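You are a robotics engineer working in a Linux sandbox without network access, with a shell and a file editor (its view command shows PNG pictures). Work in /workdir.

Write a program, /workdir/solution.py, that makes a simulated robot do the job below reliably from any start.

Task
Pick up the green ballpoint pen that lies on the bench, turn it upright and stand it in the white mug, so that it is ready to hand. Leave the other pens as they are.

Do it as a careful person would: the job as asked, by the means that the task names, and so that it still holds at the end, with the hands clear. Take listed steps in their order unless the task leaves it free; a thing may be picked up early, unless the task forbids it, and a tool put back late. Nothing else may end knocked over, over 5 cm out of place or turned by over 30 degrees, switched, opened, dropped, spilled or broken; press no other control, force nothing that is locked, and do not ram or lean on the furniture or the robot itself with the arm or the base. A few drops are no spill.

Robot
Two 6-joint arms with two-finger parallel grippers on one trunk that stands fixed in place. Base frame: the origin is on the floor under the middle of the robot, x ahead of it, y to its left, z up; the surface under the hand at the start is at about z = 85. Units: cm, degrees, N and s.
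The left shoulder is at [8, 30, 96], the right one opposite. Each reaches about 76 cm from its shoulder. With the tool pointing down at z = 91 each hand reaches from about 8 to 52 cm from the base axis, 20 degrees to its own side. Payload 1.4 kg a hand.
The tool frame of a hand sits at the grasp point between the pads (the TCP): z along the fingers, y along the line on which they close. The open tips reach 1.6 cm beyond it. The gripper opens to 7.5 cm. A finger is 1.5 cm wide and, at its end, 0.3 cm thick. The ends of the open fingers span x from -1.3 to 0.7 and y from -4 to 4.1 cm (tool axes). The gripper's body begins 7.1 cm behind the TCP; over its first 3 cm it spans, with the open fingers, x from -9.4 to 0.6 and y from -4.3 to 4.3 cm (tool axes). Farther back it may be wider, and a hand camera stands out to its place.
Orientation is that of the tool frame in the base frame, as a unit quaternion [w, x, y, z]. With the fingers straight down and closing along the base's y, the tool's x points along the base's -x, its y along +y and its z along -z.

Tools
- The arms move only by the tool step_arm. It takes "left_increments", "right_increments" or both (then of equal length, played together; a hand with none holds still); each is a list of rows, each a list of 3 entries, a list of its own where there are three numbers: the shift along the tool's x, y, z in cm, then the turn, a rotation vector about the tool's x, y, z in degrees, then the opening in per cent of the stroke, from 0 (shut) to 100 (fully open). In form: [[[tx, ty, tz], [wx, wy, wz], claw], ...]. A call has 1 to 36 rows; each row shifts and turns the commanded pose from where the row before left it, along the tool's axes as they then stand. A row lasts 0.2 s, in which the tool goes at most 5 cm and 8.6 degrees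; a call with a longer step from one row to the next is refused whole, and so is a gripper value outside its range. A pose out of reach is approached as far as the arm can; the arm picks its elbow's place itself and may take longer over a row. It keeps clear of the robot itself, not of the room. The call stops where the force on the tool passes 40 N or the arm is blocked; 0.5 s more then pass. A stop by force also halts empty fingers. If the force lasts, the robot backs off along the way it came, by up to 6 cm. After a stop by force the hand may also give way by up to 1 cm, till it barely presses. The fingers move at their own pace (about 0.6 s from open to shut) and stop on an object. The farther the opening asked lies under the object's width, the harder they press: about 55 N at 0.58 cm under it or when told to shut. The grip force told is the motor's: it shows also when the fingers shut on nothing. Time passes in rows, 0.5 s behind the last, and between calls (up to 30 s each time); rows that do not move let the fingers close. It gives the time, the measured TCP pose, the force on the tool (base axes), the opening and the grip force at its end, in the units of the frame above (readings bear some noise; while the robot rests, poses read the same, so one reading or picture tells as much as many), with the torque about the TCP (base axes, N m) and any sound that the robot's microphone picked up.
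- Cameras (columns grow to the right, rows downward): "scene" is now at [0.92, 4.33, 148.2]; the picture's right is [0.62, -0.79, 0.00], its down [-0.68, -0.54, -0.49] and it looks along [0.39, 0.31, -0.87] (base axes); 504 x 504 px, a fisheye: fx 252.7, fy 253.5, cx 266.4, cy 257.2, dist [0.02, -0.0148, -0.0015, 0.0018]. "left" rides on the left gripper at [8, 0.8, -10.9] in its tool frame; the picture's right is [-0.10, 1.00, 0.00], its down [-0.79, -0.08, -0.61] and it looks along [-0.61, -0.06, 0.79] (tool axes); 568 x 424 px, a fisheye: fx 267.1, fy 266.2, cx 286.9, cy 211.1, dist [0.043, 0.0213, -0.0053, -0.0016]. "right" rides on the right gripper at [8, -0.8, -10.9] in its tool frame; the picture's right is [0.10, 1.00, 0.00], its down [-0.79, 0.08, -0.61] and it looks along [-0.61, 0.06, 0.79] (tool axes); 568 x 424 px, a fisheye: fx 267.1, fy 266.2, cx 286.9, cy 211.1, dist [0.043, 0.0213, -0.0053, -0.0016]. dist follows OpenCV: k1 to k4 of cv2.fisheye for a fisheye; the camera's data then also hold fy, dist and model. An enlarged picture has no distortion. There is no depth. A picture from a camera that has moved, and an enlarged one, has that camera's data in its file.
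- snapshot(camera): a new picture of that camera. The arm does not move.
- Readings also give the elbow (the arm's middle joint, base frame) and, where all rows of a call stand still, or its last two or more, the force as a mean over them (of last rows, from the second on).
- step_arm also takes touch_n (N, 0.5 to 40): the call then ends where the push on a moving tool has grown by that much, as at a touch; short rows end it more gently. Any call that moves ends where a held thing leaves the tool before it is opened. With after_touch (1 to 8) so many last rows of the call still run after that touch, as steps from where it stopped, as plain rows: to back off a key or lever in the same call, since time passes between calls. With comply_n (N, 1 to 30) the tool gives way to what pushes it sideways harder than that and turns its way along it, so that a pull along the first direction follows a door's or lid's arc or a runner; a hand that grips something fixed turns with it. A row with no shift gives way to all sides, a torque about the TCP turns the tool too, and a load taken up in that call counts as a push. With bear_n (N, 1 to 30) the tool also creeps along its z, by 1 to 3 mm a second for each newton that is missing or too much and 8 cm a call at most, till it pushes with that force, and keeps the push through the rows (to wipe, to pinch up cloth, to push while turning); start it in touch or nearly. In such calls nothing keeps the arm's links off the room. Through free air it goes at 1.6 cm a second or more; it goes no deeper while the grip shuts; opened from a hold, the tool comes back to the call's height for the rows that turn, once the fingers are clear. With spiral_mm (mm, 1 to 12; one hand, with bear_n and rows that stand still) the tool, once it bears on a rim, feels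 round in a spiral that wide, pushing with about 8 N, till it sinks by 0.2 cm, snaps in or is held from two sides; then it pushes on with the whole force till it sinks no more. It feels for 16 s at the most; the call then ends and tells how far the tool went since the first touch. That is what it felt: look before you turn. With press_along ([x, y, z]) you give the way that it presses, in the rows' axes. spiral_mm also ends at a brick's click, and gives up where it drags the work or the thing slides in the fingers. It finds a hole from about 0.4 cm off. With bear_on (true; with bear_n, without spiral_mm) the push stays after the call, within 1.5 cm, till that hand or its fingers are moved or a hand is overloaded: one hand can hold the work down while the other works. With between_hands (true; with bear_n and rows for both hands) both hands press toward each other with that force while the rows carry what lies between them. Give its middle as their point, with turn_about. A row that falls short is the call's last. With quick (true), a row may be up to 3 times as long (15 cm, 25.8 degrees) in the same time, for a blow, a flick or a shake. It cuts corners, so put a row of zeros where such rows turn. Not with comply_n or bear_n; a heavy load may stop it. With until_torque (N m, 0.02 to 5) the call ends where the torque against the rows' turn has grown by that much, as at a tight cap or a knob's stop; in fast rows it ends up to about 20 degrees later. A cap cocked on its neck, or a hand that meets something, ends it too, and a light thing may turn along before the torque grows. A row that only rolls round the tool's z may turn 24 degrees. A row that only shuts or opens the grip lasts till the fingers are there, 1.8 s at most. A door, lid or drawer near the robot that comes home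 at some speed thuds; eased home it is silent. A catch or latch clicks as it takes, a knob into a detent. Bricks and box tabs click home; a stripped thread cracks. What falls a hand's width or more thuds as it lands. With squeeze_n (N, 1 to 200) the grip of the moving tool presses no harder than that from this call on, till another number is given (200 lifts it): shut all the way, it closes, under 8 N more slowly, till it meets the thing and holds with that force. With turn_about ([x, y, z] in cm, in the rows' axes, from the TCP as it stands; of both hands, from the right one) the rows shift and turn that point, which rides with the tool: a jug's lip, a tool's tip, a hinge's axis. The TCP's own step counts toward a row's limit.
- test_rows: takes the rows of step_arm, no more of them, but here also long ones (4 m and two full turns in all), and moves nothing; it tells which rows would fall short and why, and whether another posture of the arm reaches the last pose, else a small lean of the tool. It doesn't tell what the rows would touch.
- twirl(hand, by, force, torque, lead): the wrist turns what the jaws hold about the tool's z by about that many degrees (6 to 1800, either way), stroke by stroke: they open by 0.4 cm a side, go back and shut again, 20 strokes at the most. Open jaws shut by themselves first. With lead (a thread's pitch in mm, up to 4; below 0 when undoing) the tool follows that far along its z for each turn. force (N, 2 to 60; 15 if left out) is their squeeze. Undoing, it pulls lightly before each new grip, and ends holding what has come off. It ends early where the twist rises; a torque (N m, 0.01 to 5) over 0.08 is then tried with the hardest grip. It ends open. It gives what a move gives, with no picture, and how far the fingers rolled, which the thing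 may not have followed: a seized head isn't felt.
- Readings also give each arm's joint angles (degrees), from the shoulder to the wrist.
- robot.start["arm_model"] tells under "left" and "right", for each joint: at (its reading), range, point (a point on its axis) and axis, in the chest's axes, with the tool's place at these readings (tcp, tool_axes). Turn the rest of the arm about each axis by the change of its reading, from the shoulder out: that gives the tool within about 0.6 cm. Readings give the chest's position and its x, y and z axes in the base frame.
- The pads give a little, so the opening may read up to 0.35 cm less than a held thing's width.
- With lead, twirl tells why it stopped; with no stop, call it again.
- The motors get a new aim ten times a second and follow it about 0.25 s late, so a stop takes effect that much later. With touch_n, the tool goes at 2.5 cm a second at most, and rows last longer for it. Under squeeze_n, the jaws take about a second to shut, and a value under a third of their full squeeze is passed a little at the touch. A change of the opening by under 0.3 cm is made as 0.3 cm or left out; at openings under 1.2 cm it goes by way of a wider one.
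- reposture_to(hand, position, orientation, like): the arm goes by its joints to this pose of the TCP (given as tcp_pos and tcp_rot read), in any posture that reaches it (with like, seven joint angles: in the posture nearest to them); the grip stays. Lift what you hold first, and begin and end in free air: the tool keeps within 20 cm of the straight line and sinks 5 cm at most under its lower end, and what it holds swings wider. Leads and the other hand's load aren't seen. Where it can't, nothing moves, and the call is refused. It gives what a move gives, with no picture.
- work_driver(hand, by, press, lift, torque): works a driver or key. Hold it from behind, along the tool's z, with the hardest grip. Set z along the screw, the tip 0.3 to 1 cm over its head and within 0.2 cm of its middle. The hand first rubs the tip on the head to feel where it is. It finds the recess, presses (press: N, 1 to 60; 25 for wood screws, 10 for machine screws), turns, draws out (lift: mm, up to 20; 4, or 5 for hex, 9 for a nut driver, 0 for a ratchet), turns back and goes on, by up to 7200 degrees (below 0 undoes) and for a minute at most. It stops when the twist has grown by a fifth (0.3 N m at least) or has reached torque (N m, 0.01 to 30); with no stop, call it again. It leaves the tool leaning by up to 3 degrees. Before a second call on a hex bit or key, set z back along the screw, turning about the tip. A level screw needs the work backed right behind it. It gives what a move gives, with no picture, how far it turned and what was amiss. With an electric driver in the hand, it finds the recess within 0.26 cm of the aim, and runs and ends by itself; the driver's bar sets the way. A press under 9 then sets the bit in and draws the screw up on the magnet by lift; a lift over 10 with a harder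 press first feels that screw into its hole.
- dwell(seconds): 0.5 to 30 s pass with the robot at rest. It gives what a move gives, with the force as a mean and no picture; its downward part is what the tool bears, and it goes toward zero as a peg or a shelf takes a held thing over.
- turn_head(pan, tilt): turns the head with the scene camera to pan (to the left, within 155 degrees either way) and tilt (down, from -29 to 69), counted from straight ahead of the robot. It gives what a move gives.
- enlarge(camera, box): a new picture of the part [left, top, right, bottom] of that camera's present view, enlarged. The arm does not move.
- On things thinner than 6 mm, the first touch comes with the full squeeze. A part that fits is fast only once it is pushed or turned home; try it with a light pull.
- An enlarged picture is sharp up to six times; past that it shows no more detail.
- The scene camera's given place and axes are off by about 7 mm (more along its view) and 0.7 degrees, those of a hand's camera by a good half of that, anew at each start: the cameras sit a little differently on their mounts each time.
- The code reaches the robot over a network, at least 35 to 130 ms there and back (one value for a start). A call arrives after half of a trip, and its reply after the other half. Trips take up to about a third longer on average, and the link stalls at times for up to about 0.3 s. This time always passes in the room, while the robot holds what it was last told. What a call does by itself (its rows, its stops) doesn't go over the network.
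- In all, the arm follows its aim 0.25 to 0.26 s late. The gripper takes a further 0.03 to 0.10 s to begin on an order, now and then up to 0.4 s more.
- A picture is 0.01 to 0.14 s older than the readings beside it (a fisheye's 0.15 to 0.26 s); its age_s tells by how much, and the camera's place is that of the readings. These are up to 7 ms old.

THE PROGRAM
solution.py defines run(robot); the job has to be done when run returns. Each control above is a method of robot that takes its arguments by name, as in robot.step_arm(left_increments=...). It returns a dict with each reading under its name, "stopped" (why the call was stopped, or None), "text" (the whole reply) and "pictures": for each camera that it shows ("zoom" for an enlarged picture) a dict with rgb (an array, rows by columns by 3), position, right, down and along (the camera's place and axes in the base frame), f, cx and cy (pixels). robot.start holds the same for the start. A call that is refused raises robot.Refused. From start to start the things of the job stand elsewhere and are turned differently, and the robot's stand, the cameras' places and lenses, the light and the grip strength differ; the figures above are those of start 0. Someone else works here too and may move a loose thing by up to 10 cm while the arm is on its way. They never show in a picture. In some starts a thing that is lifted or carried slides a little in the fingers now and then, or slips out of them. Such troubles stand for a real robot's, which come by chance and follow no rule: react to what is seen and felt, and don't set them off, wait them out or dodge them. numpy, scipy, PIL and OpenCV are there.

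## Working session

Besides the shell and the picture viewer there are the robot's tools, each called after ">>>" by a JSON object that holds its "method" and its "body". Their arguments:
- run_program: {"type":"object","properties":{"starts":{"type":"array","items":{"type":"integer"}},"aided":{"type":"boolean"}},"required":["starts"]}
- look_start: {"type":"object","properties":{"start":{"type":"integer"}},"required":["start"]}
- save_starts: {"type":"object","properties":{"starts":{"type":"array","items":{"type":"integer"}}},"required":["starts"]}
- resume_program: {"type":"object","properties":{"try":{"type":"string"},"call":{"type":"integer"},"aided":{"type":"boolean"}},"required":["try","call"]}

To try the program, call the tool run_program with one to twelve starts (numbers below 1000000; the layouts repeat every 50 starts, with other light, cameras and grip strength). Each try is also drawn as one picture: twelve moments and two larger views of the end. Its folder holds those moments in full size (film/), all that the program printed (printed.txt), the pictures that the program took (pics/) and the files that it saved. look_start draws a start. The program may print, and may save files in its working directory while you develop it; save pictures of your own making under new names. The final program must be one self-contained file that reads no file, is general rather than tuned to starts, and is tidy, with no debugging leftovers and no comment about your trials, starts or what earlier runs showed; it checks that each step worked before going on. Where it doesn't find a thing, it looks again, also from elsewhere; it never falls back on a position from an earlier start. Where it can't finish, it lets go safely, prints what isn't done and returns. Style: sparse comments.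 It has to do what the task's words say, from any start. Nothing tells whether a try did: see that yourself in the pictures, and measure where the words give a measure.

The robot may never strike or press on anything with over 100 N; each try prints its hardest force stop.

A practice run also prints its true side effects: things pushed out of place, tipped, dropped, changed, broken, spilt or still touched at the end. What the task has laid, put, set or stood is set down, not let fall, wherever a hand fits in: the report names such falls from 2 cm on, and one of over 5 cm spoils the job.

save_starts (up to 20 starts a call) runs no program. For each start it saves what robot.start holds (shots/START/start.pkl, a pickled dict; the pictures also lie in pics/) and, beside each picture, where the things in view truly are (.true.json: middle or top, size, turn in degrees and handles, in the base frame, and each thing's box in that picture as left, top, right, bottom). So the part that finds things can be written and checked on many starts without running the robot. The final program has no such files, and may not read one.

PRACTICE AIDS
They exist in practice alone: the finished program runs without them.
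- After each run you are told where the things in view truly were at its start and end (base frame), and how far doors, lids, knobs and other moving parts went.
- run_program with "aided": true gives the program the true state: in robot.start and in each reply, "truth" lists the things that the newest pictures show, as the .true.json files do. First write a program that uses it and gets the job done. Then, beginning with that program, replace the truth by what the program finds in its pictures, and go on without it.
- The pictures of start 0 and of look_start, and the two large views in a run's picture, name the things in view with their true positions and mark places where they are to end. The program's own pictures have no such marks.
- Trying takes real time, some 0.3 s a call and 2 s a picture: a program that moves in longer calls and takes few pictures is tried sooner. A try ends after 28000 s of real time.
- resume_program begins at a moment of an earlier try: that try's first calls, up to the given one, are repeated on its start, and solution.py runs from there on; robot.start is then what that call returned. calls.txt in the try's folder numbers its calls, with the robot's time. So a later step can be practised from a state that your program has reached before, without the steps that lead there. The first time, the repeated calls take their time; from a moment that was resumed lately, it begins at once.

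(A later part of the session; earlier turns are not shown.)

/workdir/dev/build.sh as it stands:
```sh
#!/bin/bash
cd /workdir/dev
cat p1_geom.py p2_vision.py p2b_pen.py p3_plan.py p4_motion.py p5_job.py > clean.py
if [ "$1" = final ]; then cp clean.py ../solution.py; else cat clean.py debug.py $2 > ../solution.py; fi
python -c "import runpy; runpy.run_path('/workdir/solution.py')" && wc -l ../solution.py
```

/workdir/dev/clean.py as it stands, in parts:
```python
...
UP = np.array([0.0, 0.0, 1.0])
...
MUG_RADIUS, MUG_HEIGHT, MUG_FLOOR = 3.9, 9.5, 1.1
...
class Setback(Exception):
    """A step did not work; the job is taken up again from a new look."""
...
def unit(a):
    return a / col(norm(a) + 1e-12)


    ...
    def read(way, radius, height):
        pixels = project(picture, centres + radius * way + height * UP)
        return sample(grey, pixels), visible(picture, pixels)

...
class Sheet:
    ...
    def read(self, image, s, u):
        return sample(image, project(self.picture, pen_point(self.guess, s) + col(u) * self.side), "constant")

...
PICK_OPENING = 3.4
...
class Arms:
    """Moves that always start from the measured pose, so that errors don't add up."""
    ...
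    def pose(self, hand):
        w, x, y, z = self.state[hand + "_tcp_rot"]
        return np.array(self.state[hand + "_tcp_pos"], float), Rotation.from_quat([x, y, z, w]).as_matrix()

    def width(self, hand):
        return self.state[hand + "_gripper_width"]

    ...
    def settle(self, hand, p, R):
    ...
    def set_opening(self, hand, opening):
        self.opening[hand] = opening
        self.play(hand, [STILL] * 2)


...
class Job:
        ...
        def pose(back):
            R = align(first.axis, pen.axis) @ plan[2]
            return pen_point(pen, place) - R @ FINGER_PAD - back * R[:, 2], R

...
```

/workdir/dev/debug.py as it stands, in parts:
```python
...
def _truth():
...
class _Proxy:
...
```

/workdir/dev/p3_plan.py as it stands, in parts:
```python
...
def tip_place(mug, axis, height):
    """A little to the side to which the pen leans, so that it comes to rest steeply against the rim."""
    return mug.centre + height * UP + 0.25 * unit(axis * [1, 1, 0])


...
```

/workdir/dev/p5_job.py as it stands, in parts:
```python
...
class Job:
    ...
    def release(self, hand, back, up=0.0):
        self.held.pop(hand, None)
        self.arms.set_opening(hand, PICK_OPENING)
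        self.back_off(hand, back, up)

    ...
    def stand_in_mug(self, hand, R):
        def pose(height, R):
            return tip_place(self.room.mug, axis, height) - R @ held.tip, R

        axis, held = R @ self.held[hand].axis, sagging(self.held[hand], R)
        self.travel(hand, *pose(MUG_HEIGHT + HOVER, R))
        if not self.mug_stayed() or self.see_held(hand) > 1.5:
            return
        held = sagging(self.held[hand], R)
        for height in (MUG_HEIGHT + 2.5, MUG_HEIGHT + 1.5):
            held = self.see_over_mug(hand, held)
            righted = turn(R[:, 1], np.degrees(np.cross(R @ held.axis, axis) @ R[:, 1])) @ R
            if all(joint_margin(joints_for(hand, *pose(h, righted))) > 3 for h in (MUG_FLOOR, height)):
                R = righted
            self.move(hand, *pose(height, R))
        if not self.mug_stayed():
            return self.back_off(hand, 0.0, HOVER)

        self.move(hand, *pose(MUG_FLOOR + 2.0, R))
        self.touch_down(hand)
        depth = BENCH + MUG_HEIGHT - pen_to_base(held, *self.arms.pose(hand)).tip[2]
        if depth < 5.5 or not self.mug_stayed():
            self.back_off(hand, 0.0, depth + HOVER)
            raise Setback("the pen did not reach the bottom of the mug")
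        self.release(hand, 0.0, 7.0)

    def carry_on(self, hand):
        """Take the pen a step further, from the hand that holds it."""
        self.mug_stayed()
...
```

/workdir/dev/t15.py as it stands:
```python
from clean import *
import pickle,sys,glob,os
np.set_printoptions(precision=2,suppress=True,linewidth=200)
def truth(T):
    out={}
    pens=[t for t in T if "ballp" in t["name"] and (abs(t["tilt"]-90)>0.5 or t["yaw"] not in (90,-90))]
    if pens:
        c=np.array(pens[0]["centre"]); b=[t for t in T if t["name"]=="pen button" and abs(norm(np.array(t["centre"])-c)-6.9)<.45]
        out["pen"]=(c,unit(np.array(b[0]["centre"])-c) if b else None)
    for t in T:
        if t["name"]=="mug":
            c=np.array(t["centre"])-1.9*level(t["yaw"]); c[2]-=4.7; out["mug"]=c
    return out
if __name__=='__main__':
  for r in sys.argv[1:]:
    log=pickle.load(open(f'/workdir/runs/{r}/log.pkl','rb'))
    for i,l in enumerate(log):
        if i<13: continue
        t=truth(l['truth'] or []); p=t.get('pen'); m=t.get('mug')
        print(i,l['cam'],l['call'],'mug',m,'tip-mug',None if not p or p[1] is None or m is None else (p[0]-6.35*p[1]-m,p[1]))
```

```bash
cd /workdir/dev && cat p1_geom.py debug.py t22.py; ls /workdir; ls /workdir/tries 2>/dev/null | tail -30
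```

```text
"""Stand the green pen, tip down, in the white mug.

One hand picks the pen up near its tip and passes it to the other hand, which takes it
near the button, turns it upright and lowers it onto the bottom of the mug.
Units are cm and degrees; a pose is a position and a rotation matrix in the base frame.
"""
from collections import namedtuple
from contextlib import suppress

import cv2
import numpy as np
from scipy import ndimage, optimize
from scipy.spatial.transform import Rotation

UP = np.array([0.0, 0.0, 1.0])
SIDE = {"left": 1.0, "right": -1.0}
OTHER = {"left": "right", "right": "left"}

BENCH = 85.0
PEN_LENGTH, PEN_RADIUS = 13.8, 0.49
GREEN_PART = np.array([1.85, 12.5])
MUG_RADIUS, MUG_HEIGHT, MUG_FLOOR = 3.9, 9.5, 1.1

UPPER_ARM, FOREARM, WRIST_LINK, ELBOW_STRAIGHT = 26.4, 25.23, 7.38, 13.75
WRIST_IN_TOOL = np.array([-4.33, 0.0, -16.67])
JOINT_LOW = np.array([-140.0, -88.0, 20.0, -88.0, -88.0, -118.0])
JOINT_HIGH = np.array([140.0, 118.0, 175.0, 88.0, 88.0, 118.0])
STROKE = 7.5
FINGERTIP_PAD = np.array([0.15, 0.0, 1.25])
FINGER_PAD = np.array([-0.3, 0.0, 0.1])

# The axis of a pen points from its tip to its button.
Pen = namedtuple("Pen", "tip axis")
# A mug's handle may point in any of the listed directions.
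Mug = namedtuple("Mug", "centre handles score")


class Setback(Exception):
    """A step did not work; the job is taken up again from a new look."""


# ---------------------------------------------------------------- geometry

def dot(a, b):
    return np.sum(a * b, axis=-1)


def col(a):
    return np.asarray(a)[..., None]


def norm(a):
    return np.linalg.norm(a, axis=-1)


def unit(a):
    return a / col(norm(a) + 1e-12)


def angle_between(a, b):
    return np.degrees(np.arccos(np.clip(dot(unit(a), unit(b)), -1, 1)))


def heading(v):
    return np.degrees(np.arctan2(v[..., 1], v[..., 0]))


def level(azimuth):
    a = np.radians(azimuth)
    return np.stack([np.cos(a), np.sin(a), 0 * a], -1)


def turn(axis, degrees):
    vectors = unit(np.asarray(axis, float)) * col(np.radians(degrees))
    return Rotation.from_rotvec(vectors.reshape(-1, 3)).as_matrix().reshape(vectors.shape + (3,))


def turn_size(A, B):
    return np.degrees(np.arccos(np.clip((np.sum(A * B, axis=(-1, -2)) - 1) / 2, -1, 1)))


def align(a, b):
    return turn(np.cross(a, b) + 1e-9, angle_between(a, b))


def aim(azimuth, tilt, roll=0.0):
    """Fingers tilted out from straight down towards an azimuth, hand camera underneath."""
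    return turn(UP, azimuth) @ turn([0, 1, 0], 180.0 - np.asarray(tilt)) @ turn(UP, roll)


def combinations(*values):
    return [g.ravel().astype(float) for g in np.meshgrid(*values, indexing="ij")]


def paired(a, b):
    return np.stack(np.broadcast_arrays(a, b), -1)


def nearest_to_lines(eyes, points, guess):
    """The point on the lines of sight through the points; the guess decides what they leave open."""
    across = [np.eye(3) - np.outer(d, d) for d in unit(np.reshape(points, (-1, 3)) - np.reshape(eyes, (-1, 3)))]
    across, points = across + [0.02 * np.eye(3)], [*points, guess]
    return np.linalg.solve(sum(across), sum(A @ p for A, p in zip(across, points)))


def pen_point(pen, from_tip):
    return pen.tip + col(from_tip) * pen.axis


def place_on_pen(pen, points):
    return dot(points - pen.tip, pen.axis)


def distance_to_pen(pen, points):
    return norm(points - pen_point(pen, np.clip(place_on_pen(pen, points), 0, PEN_LENGTH)))


def pen_ends(pen):
    return pen_point(pen, np.array([0.0, PEN_LENGTH]))


def pen_to_base(pen, p, R):
    return Pen(p + R @ pen.tip, R @ pen.axis)


def pen_to_tool(pen, p, R):
    return Pen(R.T @ (pen.tip - p), R.T @ pen.axis)


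# ---------------------------------------------------------------- arm model

def arm_root(hand):
    return np.array([6.0, 30.0 * SIDE[hand], 96.0])


def joints_for(hand, p, R):
    wrist = p + R @ WRIST_IN_TOOL - arm_root(hand)
    yaw = heading(wrist)
    out, side = level(yaw), level(yaw + 90)
    x, z = R[..., 0], R[..., 2]
    pitch = np.arctan2(dot(z, out), z[..., 2]) % (2 * np.pi)
    link = col(np.sin(pitch)) * out + col(np.cos(pitch)) * UP
    joint = wrist - WRIST_LINK * link
    r, h = dot(joint, out) - 2.0, joint[..., 2]
    cosine = (r * r + h * h - UPPER_ARM ** 2 - FOREARM ** 2) / (2 * UPPER_ARM * FOREARM)
    bend = np.arccos(np.clip(cosine, -1, 1))
    lift = np.arctan2(r, h) - np.arctan2(FOREARM * np.sin(bend), UPPER_ARM + FOREARM * np.cos(bend))
    elbow = bend + np.radians(ELBOW_STRAIGHT)
    hinge = np.cross(side, link)
    swing = np.arcsin(np.clip(dot(z, side), -1, 1))
    roll = np.arctan2(dot(x, np.cross(z, hinge)), dot(x, hinge))
    return np.degrees(np.stack([np.radians(yaw), lift, elbow, pitch - lift - elbow, swing, roll], -1))


def arm_links(hand, q):
    """Shoulder, elbow, pitch joint, wrist, the wrist's hinge axis and the tool's pose."""
    out, side = level(q[..., 0]), level(q[..., 0] + 90)
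    a = np.radians(q)

    def sloped(angle):
        return col(np.sin(angle)) * out + col(np.cos(angle)) * UP

    shoulder = arm_root(hand) + 2.0 * out
    elbow = shoulder + UPPER_ARM * sloped(a[..., 1])
    joint = elbow + FOREARM * sloped(a[..., 1] + a[..., 2] - np.radians(ELBOW_STRAIGHT))
    link = sloped(a[..., 1] + a[..., 2] + a[..., 3])
    wrist = joint + WRIST_LINK * link
    hinge = np.cross(side, link)
    z = col(np.cos(a[..., 4])) * link + col(np.sin(a[..., 4])) * side
    x = col(np.cos(a[..., 5])) * hinge + col(np.sin(a[..., 5])) * np.cross(z, hinge)
    R = np.stack([x, np.cross(z, x), z], -1)
    return shoulder, elbow, joint, wrist, hinge, wrist - R @ WRIST_IN_TOOL, R


def pose_for(hand, q):
    return arm_links(hand, q)[-2:]


def joint_margin(q):
    return np.minimum(q - JOINT_LOW, JOINT_HIGH - q).min(-1)


def camera_in_tool(hand):
    return np.array([8.0, 0.8 * SIDE[hand], -10.9])


FINGERTIP_BALLS = 4


def arm_balls(hand, q, opening, held=None):
    """Centres and radii of balls that cover the fingers, the hand, the arm and a held pen."""
    finger = [(0.2, 0.15, 1.1, 0.5), (-0.4, 0.3, -0.3, 1.0), (-0.6, 0.7, -2.2, 1.3), (-2.8, 0.6, -2.4, 1.2)]
    finger += [(x, 1.4, -4.9, 1.6) for x in (-0.8, -3.2, -5.6, -8.0)]
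    balls = [(x, s * (opening / 2 + y), z, r) for x, y, z, r in finger for s in (1, -1)]
    balls += [(x, y, -7.0, 1.7) for x in (-0.8, -4.3, -7.9) for y in (-2.8, 0.0, 2.8)]
    balls += [(-4.3, 0, z, 3.2) for z in (-10.5, -13.5)] + [(-8.3, 0, -9.0, 2.0)]
    balls += [(x, 0.1 * x * SIDE[hand], -11.7, r) for x, r in ((0, 0.9), (2.5, 0.9), (5, 0.9), (8.7, 1.8))]
    if held is not None:
        balls += [(*pen_point(held, s), 0.7) for s in np.linspace(0.3, PEN_LENGTH - 0.3, 8)]
    balls = np.array(balls)
    shoulder, elbow, joint, wrist, hinge, p, R = arm_links(hand, q)
    arm = [wrist, wrist - 5.5 * hinge] + [joint + t * (elbow - joint) for t in np.linspace(0, 1, 6)]
    arm += [(shoulder + 2 * elbow) / 3]
    centres = p[..., None, :] + balls[:, :3] @ np.swapaxes(R, -1, -2)
    radii = np.r_[balls[:, 3], 3.6, np.full(len(arm) - 1, 4.4)]
    return np.concatenate([centres, np.stack(arm, -2)], -2), radii


def ball_gaps(centres, radii, others, other_radii):
    squares = (dot(centres, centres)[..., :, None] + dot(others, others)[..., None, :]
               - 2 * centres @ np.swapaxes(others, -1, -2))
    return (np.sqrt(np.maximum(squares, 0)) - other_radii).min(-1) - radii


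def mug_gaps(centres, radii, mug):
    d = centres - mug.centre
    over = np.maximum(d[..., 2] - MUG_HEIGHT, 0)
    body = np.hypot(np.maximum(norm(d[..., :2]) - MUG_RADIUS, 0), over)
    outwards = (d @ mug.handles.T).max(-1)
    along = np.clip(outwards, MUG_RADIUS, 7.2)
    beside = np.sqrt(np.maximum(dot(d[..., :2], d[..., :2]) - 2 * along * outwards + along ** 2, 0)) - 0.7
    handle = np.hypot(np.maximum(beside, 0), np.maximum(d[..., 2] - MUG_HEIGHT + 0.7, 0))
    return np.minimum(body, handle) - radii


def sight_gap(eye, targets, centres, radii):
    """How far the balls stay from the lines of sight from an eye to the targets."""
    lines = (targets - eye[..., None, :])[..., :, None, :]
    offsets = (centres - eye[..., None, :])[..., None, :, :]
    t = np.clip(dot(offsets, lines) / dot(lines, lines), 0, 1)
    return (norm(offsets - col(t) * lines) - radii).min((-1, -2))


# ================= development harness (not part of the final program)
import pickle, functools, time
np.set_printoptions(precision=2, suppress=True, linewidth=200)
_run = run
LOG, TRACE, LAST = [], [], {}


def _say(*a):
    TRACE.append(" ".join(str(x) for x in a).replace("array", "").replace("np.float64", ""))


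def _truth():
    T = LAST.get("truth") or []
    out = {}
    pens = [t for t in T if "ballp" in t["name"] and (abs(t["tilt"] - 90) > 0.5 or t["yaw"] not in (90, -90))]
    if pens:
        c = np.array(pens[0]["centre"])
        b = [t for t in T if t["name"] == "pen button" and abs(norm(np.array(t["centre"]) - c) - 6.9) < .45]
        out["pen"] = (c, unit(np.array(b[0]["centre"]) - c) if b else None)
    for t in T:
        if t["name"] == "mug":
            c = np.array(t["centre"]) - 1.9 * level(t["yaw"]); c[2] -= 4.7
            out["mug"] = (c, t["yaw"])
    return out


class _Proxy:
    def __init__(self, robot):
        self.r = robot
        self.start, self.Refused = robot.start, robot.Refused
        self.n = 0

    def __getattr__(self, name):
        f = getattr(self.r, name)

        def call(**kw):
            self.n += 1
            reply = f(**kw)
            if "truth" in reply and name == "enlarge":
                LAST["truth"] = reply["truth"]
            if reply.get("stopped"):
                _say("      STOPPED", self.n, reply["stopped"], "|", reply["text"][:400])
            elif name == "step_arm" and "sound" in reply["text"].lower():
                _say("      SOUND", self.n, [l for l in reply["text"].split("\n") if "sound" in l.lower()])
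            return reply
        return call


def _show(v):
    if isinstance(v, Pen):
        return "Pen(c %s ax %s)" % (pen_point(v, 6.35), v.axis)
    if isinstance(v, Mug):
        return "Mug(%s %s %.2f)" % (v.centre[:2], heading(v.handles)[:4].round(), v.score)
    if isinstance(v, np.ndarray) and v.shape == (3, 3):
        return "R(z %s y %s)" % (v[:, 2], v[:, 1])
    if isinstance(v, tuple):
        return "(" + ", ".join(_show(x) for x in v) + ")"
    if callable(v):
        return ""
    return str(round(v, 2)) if isinstance(v, float) else str(v)


DEPTH = [0]


def _wrap(name, before=False, truth=None):
    f = getattr(Job, name)

    def g(self, *a, **k):
        pad = "  " * DEPTH[0]
        if before:
            _say(pad + ">", name, *[_show(x) for x in a], "call", self.arms.robot.n, "t", self.arms.state.get("clock"))
        DEPTH[0] += 1
        try:
            r = f(self, *a, **k)
        except Setback as e:
            _say(pad + "!", name, e)
            raise
        finally:
            DEPTH[0] -= 1
        if name in ("move", "touch_down", "grip", "release"):
            h = a[0]; s = self.arms.state
            _say(pad + name, h, self.arms.pose(h)[0], "err %s" % (self.arms.pose(h)[0] - a[1]) if name == "move" else "", "w", s[h + "_gripper_width"], "F", s[h + "_ft_force"], _show(self.held.get(h, "")) if name == "grip" else "", "call", self.arms.robot.n)
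        elif not before:
            _say(pad + name, *[_show(x) for x in a[:2]], "->", _show(r), "| true", _show(_truth().get(truth)) if truth else "", "pic", len(LOG) - 1)
        return r
    setattr(Job, name, g)


for _n in ("attempt", "pick_up", "pass_on", "stand_in_mug", "lay_down", "park", "travel"):
    _wrap(_n, True)
for _n in ("move", "touch_down", "grip", "release", "choose_pick", "see_held", "mug_stayed", "pen_stands_in_mug"):
    _wrap(_n)
_wrap("see_over_mug", truth="pen"); _wrap("see_pen", truth="pen"); _wrap("find_pen", truth="pen"); _wrap("find_mug_near", truth="mug")
_look = Eyes.look


def _look2(self, camera, points, margin):
    pic = _look(self, camera, points, margin)
    small = dict(pic, rgb=cv2.imencode(".png", pic["rgb"])[1], open=cv2.imencode(".png", pic["open"])[1])
    LOG.append(dict(cam=camera, pic=small, truth=LAST.get("truth"), call=self.robot.n,
                    state={k: v for k, v in self.arms.state.items() if k not in ("pictures", "truth", "arm_model")}))
    return pic


Eyes.look = _look2
_locate = locate_pen


def locate_pen(picture, guess, slack, swing, sure_end=0):
    LOG[-1]["locate"] = (tuple(guess), slack, swing, sure_end)
    r = _locate(picture, guess, slack, swing, sure_end)
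    if DEPTH[0] and TRACE and r is None:
        _say("        locate: none, pic", len(LOG) - 1)
    return r


_aimed = aimed_by_mug


def aimed_by_mug(picture, mug):
    LOG[-1]["aimed"] = mug.centre
    t = time.process_time()
    r = _aimed(picture, mug)
    _say("        aimed:", r and ((r["cx"] - picture["cx"]) / r["f"] * 57.3, (r["cy"] - picture["cy"]) / r["f"] * 57.3, mug_scores(r, mug.centre[None], 0.65)), "pic", len(LOG) - 1, "cpu", time.process_time() - t)
    return r


def run(robot):
    try:
        _run(_Proxy(robot))
    finally:
        pickle.dump(LOG, open("log.pkl", "wb"))
        open("trace.txt", "w").write("\n".join(TRACE) + "\n")
import glob,sys,os,re,pickle
from clean import *
from t15 import truth
np.set_printoptions(precision=1,suppress=True,linewidth=220)
for d in sorted(sum([glob.glob(f'../runs/{a}*') for a in sys.argv[1:]],[])):
    L=pickle.load(open(d+'/log.pkl','rb')); T=open(d+'/trace.txt').read()
    blk=T.split('> stand_in_mug')[-1]
    m=re.search(r'see_pen \w+ Pen\(c \[(.*?)\] ax \[(.*?)\]\)',blk); ax=np.array(m[2].split(),float)
    z=np.array(re.search(r'R\(z \[(.*?)\]',blk)[1].split(),float)
    lean=-np.degrees(np.arcsin(ax@unit(z*[1,1,0])))
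    out=[]
    for l in L[-5:]:
        t=truth(l['truth'] or [])
        if 'pen' in t and t['pen'][1] is not None and 'mug' in t:
            a=t['pen'][1]; out.append('tip %s lean %s'%((t['pen'][0]-6.35*a-t['mug']),np.degrees(np.arcsin(a[:2])).round()))
    print(d.split('/')[-1],'cmd %.0f'%lean,'mug',t['mug'][:2],*out[-2:][::-1][:1], '| before', out[-3] if len(out)>2 else '')
dev
pics
runs
shots
solution.py
start0
```

```bash
cd /workdir/dev && ./build.sh final; ls ../runs | tail -20; for d in ../runs/022* ../runs/023*; do echo $d; cat $d/printed.txt; done; tail -12 ../runs/021_start10989/calls.txt | cut -c1-260
```

```text
1214 ../solution.py
020_start68
020_start69
020_start70
020_start71
020_start73
020_start74
021_start1076
021_start10989
021_start12090
021_start13191
021_start2177
021_start3278
021_start4379
021_start5480
021_start6581
021_start7682
021_start8784
021_start9888
022_start10989
023_start12090
../runs/022_start10989
held {'pen': (array([58.5,  8.3, 92. ]), None), 'mug': (array([57.23,  9.23, 85.  ]), 100.0)}
open tip [-2.31  2.86  1.01] lean [ 25.92 -24.08] tcp [58.82  8.32 96.27] w 3.38
up tip [-2.31  2.86  1.01] lean [ 25.92 -24.08] tcp [58.98  8.33 99.25] w 3.38
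up tip [-2.31  2.86  1.01] lean [ 25.92 -24.08] tcp [ 58.94   8.32 103.85] w 3.38
../runs/023_start12090
held tip [-0.48 -0.67  0.63] lean [-9.19 -0.83] tcp [58.07 12.41 97.14] w 1.29
open {'pen': (array([61.1, 13.6, 91.1]), None), 'mug': (array([61.39, 13.17, 85.  ]), -175.0)}
up tip [3.5  0.34 1.01] lean [-36.7    0.84] tcp [58.06 12.42 99.35] w 3.39
up tip [3.5  0.34 1.01] lean [-36.7    0.84] tcp [ 58.16  12.47 103.96] w 3.39
72 82.5 s step_arm
73 85.7 s step_arm
74 86.5 s step_arm
75 87.7 s step_arm
76 88.5 s step_arm
77 89.6 s turn_head
78 89.7 s snapshot
79 89.8 s enlarge
80 90.6 s enlarge
81 91.7 s turn_head
82 91.8 s snapshot
83 92.0 s enlarge
```

```bash
cd /workdir/dev && python t22.py 017 018 019 020 2>&1 | cut -c1-170
```

```text
017_start49 cmd -9 mug [51.  18.4] tip [ 0.4 -0.9  0.8] lean [16.  0.] | before tip [ 0.4 -0.9  0.8] lean [16.  0.]
017_start50 cmd -9 mug [47.3 22.3] tip [ 0.4 -0.5  0.7] lean [14. -8.] | before tip [ 0.4 -0.5  0.7] lean [14. -8.]
017_start51 cmd -9 mug [55.9 10.4] tip [ 0.8 -0.7  0.7] lean [ 8. -8.] | before tip [ 0.8 -0.7  0.7] lean [ 8. -8.]
017_start52 cmd -9 mug [45.4 12.8] tip [ 0.2 -0.6  0.8] lean [14. -8.] | before tip [ 0.2 -0.6  0.8] lean [14. -8.]
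017_start53 cmd -9 mug [54.4 -3.3] tip [ 0.1 -0.3  0.7] lean [  8. -15.] | before tip [ 0.1 -0.3  0.7] lean [  8. -15.]
017_start54 cmd -4 mug [55.2  0.5] tip [-0.3 -0.5  0.7] lean [ 12. -13.] | before tip [-0.3 -0.5  0.7] lean [ 12. -13.]
017_start55 cmd -9 mug [54.  18.2] tip [ 0.  -0.5  0.9] lean [18. -1.] | before tip [ 0.  -0.5  0.9] lean [18. -1.]
017_start56 cmd -9 mug [55.3 15.4] tip [ 0.3 -0.2  0.8] lean [14. -7.] | before tip [ 0.3 -0.2  0.8] lean [14. -7.]
017_start75 cmd -4 mug [59.1  5. ] tip [ 0.8 -0.2  0.6] lean [13.  3.] | before tip [ 0.8 -0.2  0.6] lean [13.  3.]
017_start83 cmd -9 mug [51.4  9.5] tip [ 0.5 -0.8  0.8] lean [14. -5.] | before tip [ 0.5 -0.8  0.8] lean [14. -5.]
017_start86 cmd -10 mug [41.1 12.7] tip [ 1.  -1.5  0.7] lean [10. -3.] | before tip [ 1.  -1.5  0.7] lean [10. -3.]
017_start87 cmd -4 mug [59.8 13. ] tip [3.4 0.3 0.9] lean [-37.  -2.] | before tip [3.4 0.3 0.9] lean [-37.  -2.]
018_start137 cmd -9 mug [59.8 13. ] tip [ 1.  -0.7  0.7] lean [ 9. -7.] | before tip [ 1.  -0.7  0.7] lean [ 9. -7.]
018_start57 cmd -9 mug [52.   7.2] tip [ 0.1 -0.5  0.7] lean [13. -9.] | before tip [ 0.1 -0.5  0.7] lean [13. -9.]
018_start58 cmd -9 mug [58.5 18.9] tip [ 0.2 -0.7  0.8] lean [17.  2.] | before tip [ 0.2 -0.7  0.8] lean [17.  2.]
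018_start59 cmd -9 mug [55.7 17.6] tip [-0.1 -0.7  0.7] lean [17. -4.] | before tip [-0.1 -0.7  0.7] lean [17. -4.]
018_start60 cmd -9 mug [54.8 15.8] tip [ 0.9 -0.5  0.7] lean [ 9. -8.] | before tip [ 0.9 -0.5  0.7] lean [ 9. -8.]
018_start61 cmd -9 mug [44.2  1.5] tip [ 1.  -1.4  0.6] lean [ 8. -5.] | before tip [ 1.  -1.4  0.6] lean [ 8. -5.]
018_start62 cmd -9 mug [56.1 24.1] tip [ 0.4 -0.6  0.7] lean [17. -1.] | before tip [ 0.4 -0.6  0.7] lean [17. -1.]
018_start63 cmd -9 mug [47.7  3.5] tip [ 0.8 -0.6  0.7] lean [ 8. -9.] | before tip [ 0.8 -0.6  0.7] lean [ 8. -9.]
018_start64 cmd -9 mug [47.8  9.6] tip [ 0.3 -0.8  0.8] lean [14. -7.] | before tip [ 0.3 -0.8  0.8] lean [14. -7.]
018_start65 cmd -9 mug [58.7 16.3] tip [ 0.8 -0.9  0.7] lean [13.  2.] | before tip [ 0.8 -0.9  0.7] lean [13.  2.]
018_start66 cmd -9 mug [57.6  6.4] tip [ 1.  -0.8  0.7] lean [12. -2.] | before tip [ 1.  -0.8  0.7] lean [12. -2.]
018_start85 cmd -8 mug [61.5  3.5] tip [ 0.8 -0.6  0.7] lean [12. -4.] | before tip [ 0.8 -0.6  0.7] lean [12. -4.]
019_start67 cmd -10 mug [50.8  6.2] tip [ 1.5 -0.9  0.7] lean [10.  2.] | before tip [ 1.5 -0.9  0.7] lean [10.  2.]
019_start68 cmd -9 mug [46.9 -1. ] tip [ 2.7 -2.5  1. ] lean [-30.  20.] | before tip [ 2.7 -2.5  1. ] lean [-30.  20.]
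019_start69 cmd -7 mug [62.5 14.4] tip [ 0.9 -0.5  0.7] lean [  8. -10.] | before tip [ 0.9 -0.5  0.7] lean [  8. -10.]
019_start70 cmd -9 mug [48.5 14.4] tip [ 2.  -0.8  1. ] lean [-27.  12.] | before tip [ 2.  -0.8  1. ] lean [-27.  12.]
019_start71 cmd -9 mug [50.8  3.3] tip [-0.1 -0.6  0.8] lean [17. -7.] | before tip [-0.1 -0.6  0.8] lean [17. -7.]
019_start72 cmd -9 mug [60.6 17.7] tip [ 0.3 -0.8  0.7] lean [15. -4.] | before tip [ 0.3 -0.8  0.7] lean [15. -4.]
020_start68 cmd -9 mug [46.8 -1. ] tip [ 0.7 -0.8  0.8] lean [14. -2.] | before tip [ 0.7 -0.8  0.8] lean [14. -2.]
020_start69 cmd -9 mug [62.5 14.4] tip [ 1.  -0.2  0.7] lean [  7. -12.] | before tip [ 1.  -0.2  0.7] lean [  7. -12.]
020_start70 cmd -9 mug [48.5 14.4] tip [ 1.3 -0.7  0.7] lean [10. -3.] | before tip [ 1.3 -0.7  0.7] lean [10. -3.]
020_start71 cmd -7 mug [50.7  3.3] tip [-0.3 -0.8  0.8] lean [17. -8.] | before tip [-0.3 -0.8  0.8] lean [17. -8.]
020_start73 cmd -9 mug [57.2  6.6] tip [ 0.4 -0.8  0.6] lean [  6. -10.] | before tip [ 0.4 -0.8  0.6] lean [  6. -10.]
020_start74 cmd -9 mug [53.8 16.2] tip [-0.1 -0.2  0.7] lean [ 13. -13.] | before tip [-0.1 -0.2  0.7] lean [ 13. -13.]
```

```bash
cd /workdir/dev && cat > exp7.py <<'EOF'


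def run(robot):
    rb = _Proxy(robot)
    arms = Arms(rb)
    arms.opening["left"] = 0.0
    def tell(what):
        rb.enlarge(camera="right", box=[72, 0, 496, 424])
        t = _truth()
        s = arms.state
        if "pen" in t and t["pen"][1] is not None and "mug" in t:
            a = t["pen"][1]
            print(what, "tip", t["pen"][0] - 6.35 * a - t["mug"][0], "lean", np.degrees(np.arcsin(a[:2])), "tcp", arms.pose("left")[0], "w", arms.width("left"), "F", s["left_ft_force"])
        else:
            print(what, t, "tcp", arms.pose("left")[0], "w", arms.width("left"), "F", s["left_ft_force"])
    tell("held")
    print(arms.pose("left")[1])
    VARIANT(arms, tell)
    p, R = arms.pose("left")
    arms.settle("left", p + 7 * UP, R)
    tell("up")


def VARIANT(arms, tell):
    w = arms.width("left")
    for o in (w + 0.1, w + 0.45, w + 0.9, PICK_OPENING):
        arms.set_opening("left", o)
        tell("open %.2f" % o)
EOF
./build.sh dbg exp7.py; sed -n '60,72p' ../runs/021_start10989/calls.txt
```

```text
1378 ../solution.py
60 66.3 s enlarge
61 68.8 s step_arm
62 68.9 s enlarge
63 69.1 s enlarge
64 70.8 s step_arm
65 70.9 s enlarge
66 73.4 s step_arm
67 74.8 s step_arm
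68 77.5 s step_arm
69 77.6 s enlarge
70 78.8 s step_arm
71 81.1 s step_arm
72 82.5 s step_arm
```

>>> {"method": "resume_program", "body": {"try": "021_start12090", "call": 67, "aided": true}}

```text
start 12090: the program ran to its end; ended at 87 s after 12 calls; force stops 0; side effects: none; picture: runs/024_start12090/film.png
truly, at the start (base frame, cm): blank ballpoint pen middle [60.6, -10.1, 85.8], turned 85.0 degrees; mug middle [59.5, 13.0, 89.7], turned -175.0 degrees; blank ballpoint pen middle [61.3, -24.9, 85.7], turned -90.0 degrees; pen case lid middle [71.8, 21.0, 86.9], turned to -0.0 degrees (shut 0.0, open 100.0); pen case middle [72.0, 21.0, 85.8], turned -90.0 degrees; index card middle [73.0, 40.0, 85.1], turned -86.0 degrees; top drawer unit drawer middle [67.0, 32.0, 58.8], slid to 0.0 (shut 0.0, open 45.5); blank ballpoint pen middle [74.9, 7.6, 86.2], turned -90.0 degrees; blank ballpoint pen middle [74.9, -7.4, 86.2], turned -90.0 degrees; blank ballpoint pen middle [74.9, 4.6, 86.2], turned -90.0 degrees; ink pad middle [76.0, 58.0, 85.8], turned -90.0 degrees; pen case lid middle [83.8, 21.5, 86.9], turned to -0.0 degrees (shut 0.0, open 100.0)
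truly, at the end (base frame, cm): blank ballpoint pen middle [59.3, 12.7, 91.8], turned 122.0 degrees; mug middle [59.5, 13.0, 89.7], turned -175.0 degrees; pen button middle [57.0, 12.7, 98.2], slid to -0.0 (shut 0.0, open 0.5); pen case lid middle [71.8, 21.0, 86.9], turned to -0.0 degrees (shut 0.0, open 100.0); pen case middle [72.0, 21.0, 85.8], turned -90.0 degrees; blank ballpoint pen middle [74.9, 7.6, 86.2], turned -90.0 degrees; blank ballpoint pen middle [74.9, 4.6, 86.2], turned -90.0 degrees; blank ballpoint pen middle [74.9, 1.4, 86.2], turned 90.0 degrees; pen tray middle [75.5, 0.0, 85.5], turned -90.0 degrees; pen case lid middle [83.8, 21.5, 86.9], turned to -0.0 degrees (shut 0.0, open 100.0); blank ballpoint pen middle [74.9, -7.4, 86.2], turned -90.0 degrees; pen case middle [84.0, 21.5, 85.8], turned -90.0 degrees; index card middle [73.0, 40.0, 85.1], turned -86.0 degrees; blank ballpoint pen middle [61.3, -24.9, 85.7], turned -90.0 degrees; program dial middle [96.0, 9.7, 101.4], turned to 0.0 degrees (shut -50.0, open 50.0); emergency stop middle [94.3, 0.6, 102.7], slid to 0.0 (shut 0.0, open 0.8)
truly, parts that move: pen case lid turns from 0 (shut) to 100 (open) degrees: -0 at the start, -0 to -0 on the way, -0 at the end; top drawer unit drawer slides from 0 (shut) to 455 (open) mm: 0 at the start, 0 to 0 on the way, 0 at the end; pen case lid turns from 0 (shut) to 100 (open) degrees: -0 at the start, -0 to -0 on the way, -0 at the end; pen button slides from 0 (shut) to 5 (open) mm: -0 at the start, -0 to -0 on the way, -0 at the end; pilot light switch turns from 0 (shut) to 90 (open) degrees: 0 at the start, 0 to 0 on the way, 0 at the end; program dial turns from -50 (shut) to 50 (open) degrees: 0 at the start, 0 to 0 on the way, 0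 at the end; emergency stop slides from 0 (shut) to 8 (open) mm: 0 at the start, 0 to 0 on the way, 0 at the end
held tip [-0.48 -0.67  0.63] lean [-9.19 -0.83] tcp [58.07 12.41 97.14] w 1.29 F [0.0, -1.2, 2.8]
[[-0.21  0.31  0.93]
 [ 0.07  0.95 -0.3 ]
 [-0.97 -0.   -0.22]]
open 1.39 tip [ 0.05 -0.47  0.82] lean [-19.77   0.  ] tcp [58.09 12.38 97.02] w 1.41 F [-1.6, -0.2, 1.3]
open 1.74 tip [ 0.05 -0.47  0.82] lean [-19.77   0.  ] tcp [58.09 12.39 97.01] w 1.71 F [-0.9, -0.7, 1.5]
open 2.19 tip [ 0.05 -0.47  0.82] lean [-19.77   0.  ] tcp [58.06 12.42 96.95] w 2.19 F [-1.0, 0.0, 2.1]
open 3.40 tip [ 0.05 -0.47  0.82] lean [-19.77   0.  ] tcp [58.07 12.37 96.89] w 3.39 F [-1.0, 0.0, 1.4]
up tip [ 0.05 -0.47  0.82] lean [-19.77   0.  ] tcp [ 58.14  12.44 103.85] w 3.39 F [0.2, -1.4, -1.6]
```

>>> {"method": "resume_program", "body": {"try": "021_start10989", "call": 69, "aided": true}}

```text
start 10989: the program ran to its end; ended at 87 s after 12 calls; force stops 0; side effects: none; picture: runs/025_start10989/film.png
truly, at the start (base frame, cm): blank ballpoint pen middle [65.6, -10.1, 85.8], turned 85.0 degrees; mug middle [56.9, 11.1, 89.7], turned 100.0 degrees; blank ballpoint pen middle [66.3, -24.9, 85.7], turned -90.0 degrees; pen case lid middle [76.8, 21.0, 86.9], turned to -0.0 degrees (shut 0.0, open 100.0); pen case middle [77.0, 21.0, 85.8], turned -90.0 degrees; index card middle [78.0, 40.0, 85.1], turned -86.0 degrees; top drawer unit drawer middle [72.0, 32.0, 58.8], slid to 0.0 (shut 0.0, open 45.5)
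truly, at the end (base frame, cm): blank ballpoint pen middle [59.1, 8.2, 91.7], turned 67.0 degrees; mug middle [56.9, 11.1, 89.7], turned 100.0 degrees; pen button middle [60.8, 7.0, 98.2], slid to -0.0 (shut 0.0, open 0.5); pen case lid middle [76.8, 21.0, 86.9], turned to -0.0 degrees (shut 0.0, open 100.0); blank ballpoint pen middle [79.9, 7.6, 86.2], turned -90.0 degrees; blank ballpoint pen middle [79.9, 4.6, 86.2], turned -90.0 degrees; blank ballpoint pen middle [79.9, 1.4, 86.2], turned 90.0 degrees; pen case middle [77.0, 21.0, 85.8], turned -90.0 degrees; pen tray middle [80.5, 0.0, 85.5], turned -90.0 degrees; blank ballpoint pen middle [79.9, -7.4, 86.2], turned -90.0 degrees; pen case lid middle [88.8, 21.5, 86.9], turned to -0.0 degrees (shut 0.0, open 100.0); pen case middle [89.0, 21.5, 85.8], turned -90.0 degrees; blank ballpoint pen middle [66.3, -24.9, 85.7], turned -90.0 degrees; pen button middle [73.2, -24.9, 85.5], slid to -0.0 (shut 0.0, open 0.5); emergency stop middle [99.3, 0.6, 102.7], slid to 0.0 (shut 0.0, open 0.8); index card middle [78.0, 40.0, 85.1], turned -86.0 degrees
truly, parts that move: pen case lid turns from 0 (shut) to 100 (open) degrees: -0 at the start, -0 to -0 on the way, -0 at the end; top drawer unit drawer slides from 0 (shut) to 455 (open) mm: 0 at the start, 0 to 0 on the way, 0 at the end; pen button slides from 0 (shut) to 5 (open) mm: -0 at the start, -0 to -0 on the way, -0 at the end; pen case lid turns from 0 (shut) to 100 (open) degrees: -0 at the start, -0 to -0 on the way, -0 at the end; pen case lid turns from 0 (shut) to 100 (open) degrees: -0 at the start, -0 to -0 on the way, -0 at the end; emergency stop slides from 0 (shut) to 8 (open) mm: 0 at the start, 0 to 0 on the way, 0 at the end
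held tip [ 0.43 -0.46  0.72] lean [ 7.63 -4.23] tcp [58.86  8.31 96.48] w 1.29 F [1.6, -1.0, 3.1]
[[-0.45  0.41  0.79]
 [ 0.21  0.91 -0.35]
 [-0.87  0.   -0.5 ]]
open 1.39 tip [0.29 0.09 0.65] lean [ 14.42 -10.13] tcp [58.8   8.29 96.27] w 1.38 F [-0.2, 0.8, 0.8]
open 1.74 tip [0.29 0.09 0.65] lean [ 14.42 -10.13] tcp [58.8   8.32 96.16] w 1.68 F [-0.6, 0.2, 1.0]
open 2.19 tip [0.29 0.09 0.65] lean [ 14.42 -10.13] tcp [58.77  8.32 96.1 ] w 2.19 F [-1.6, 0.5, 0.9]
open 3.40 tip [0.29 0.09 0.65] lean [ 14.42 -10.13] tcp [58.79  8.3  96.12] w 3.38 F [-0.7, -0.1, 1.2]
up tip [0.29 0.09 0.65] lean [ 14.42 -10.13] tcp [ 58.83   8.3  102.98] w 3.38 F [0.4, 0.2, -2.6]
```

```bash
cd /workdir/dev && cp p3_plan.py p3_plan.bak && cp p5_job.py p5_job.bak && python - <<'EOF'
def sub(f,a,b):
    s=open(f).read(); assert s.count(a)==1,(f,a,s.count(a)); open(f,'w').write(s.replace(a,b))
sub('p3_plan.py','''    """A little to the side to which the pen leans, so that it comes to rest steeply against the rim."""
    return mug.centre + height * UP + 0.25 * unit(axis * [1, 1, 0])
''','''    """So far to the side to which the pen leans that, once let go, it has only a short way to the rim."""
    lean = axis * [1, 1, 0]
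    return mug.centre + height * UP + 2.1 * unit(lean) - (MUG_HEIGHT - MUG_FLOOR) * lean
''')
sub('p5_job.py','''            raise Setback("the pen did not reach the bottom of the mug")
        self.release(hand, 0.0, 7.0)
''','''            raise Setback("the pen did not reach the bottom of the mug")
        for opening in self.arms.width(hand) + np.array([0.1, 0.45]):
            self.arms.set_opening(hand, opening)
        self.release(hand, 0.0, 7.0)
''')
EOF
./build.sh
```

```text
1353 ../solution.py
```

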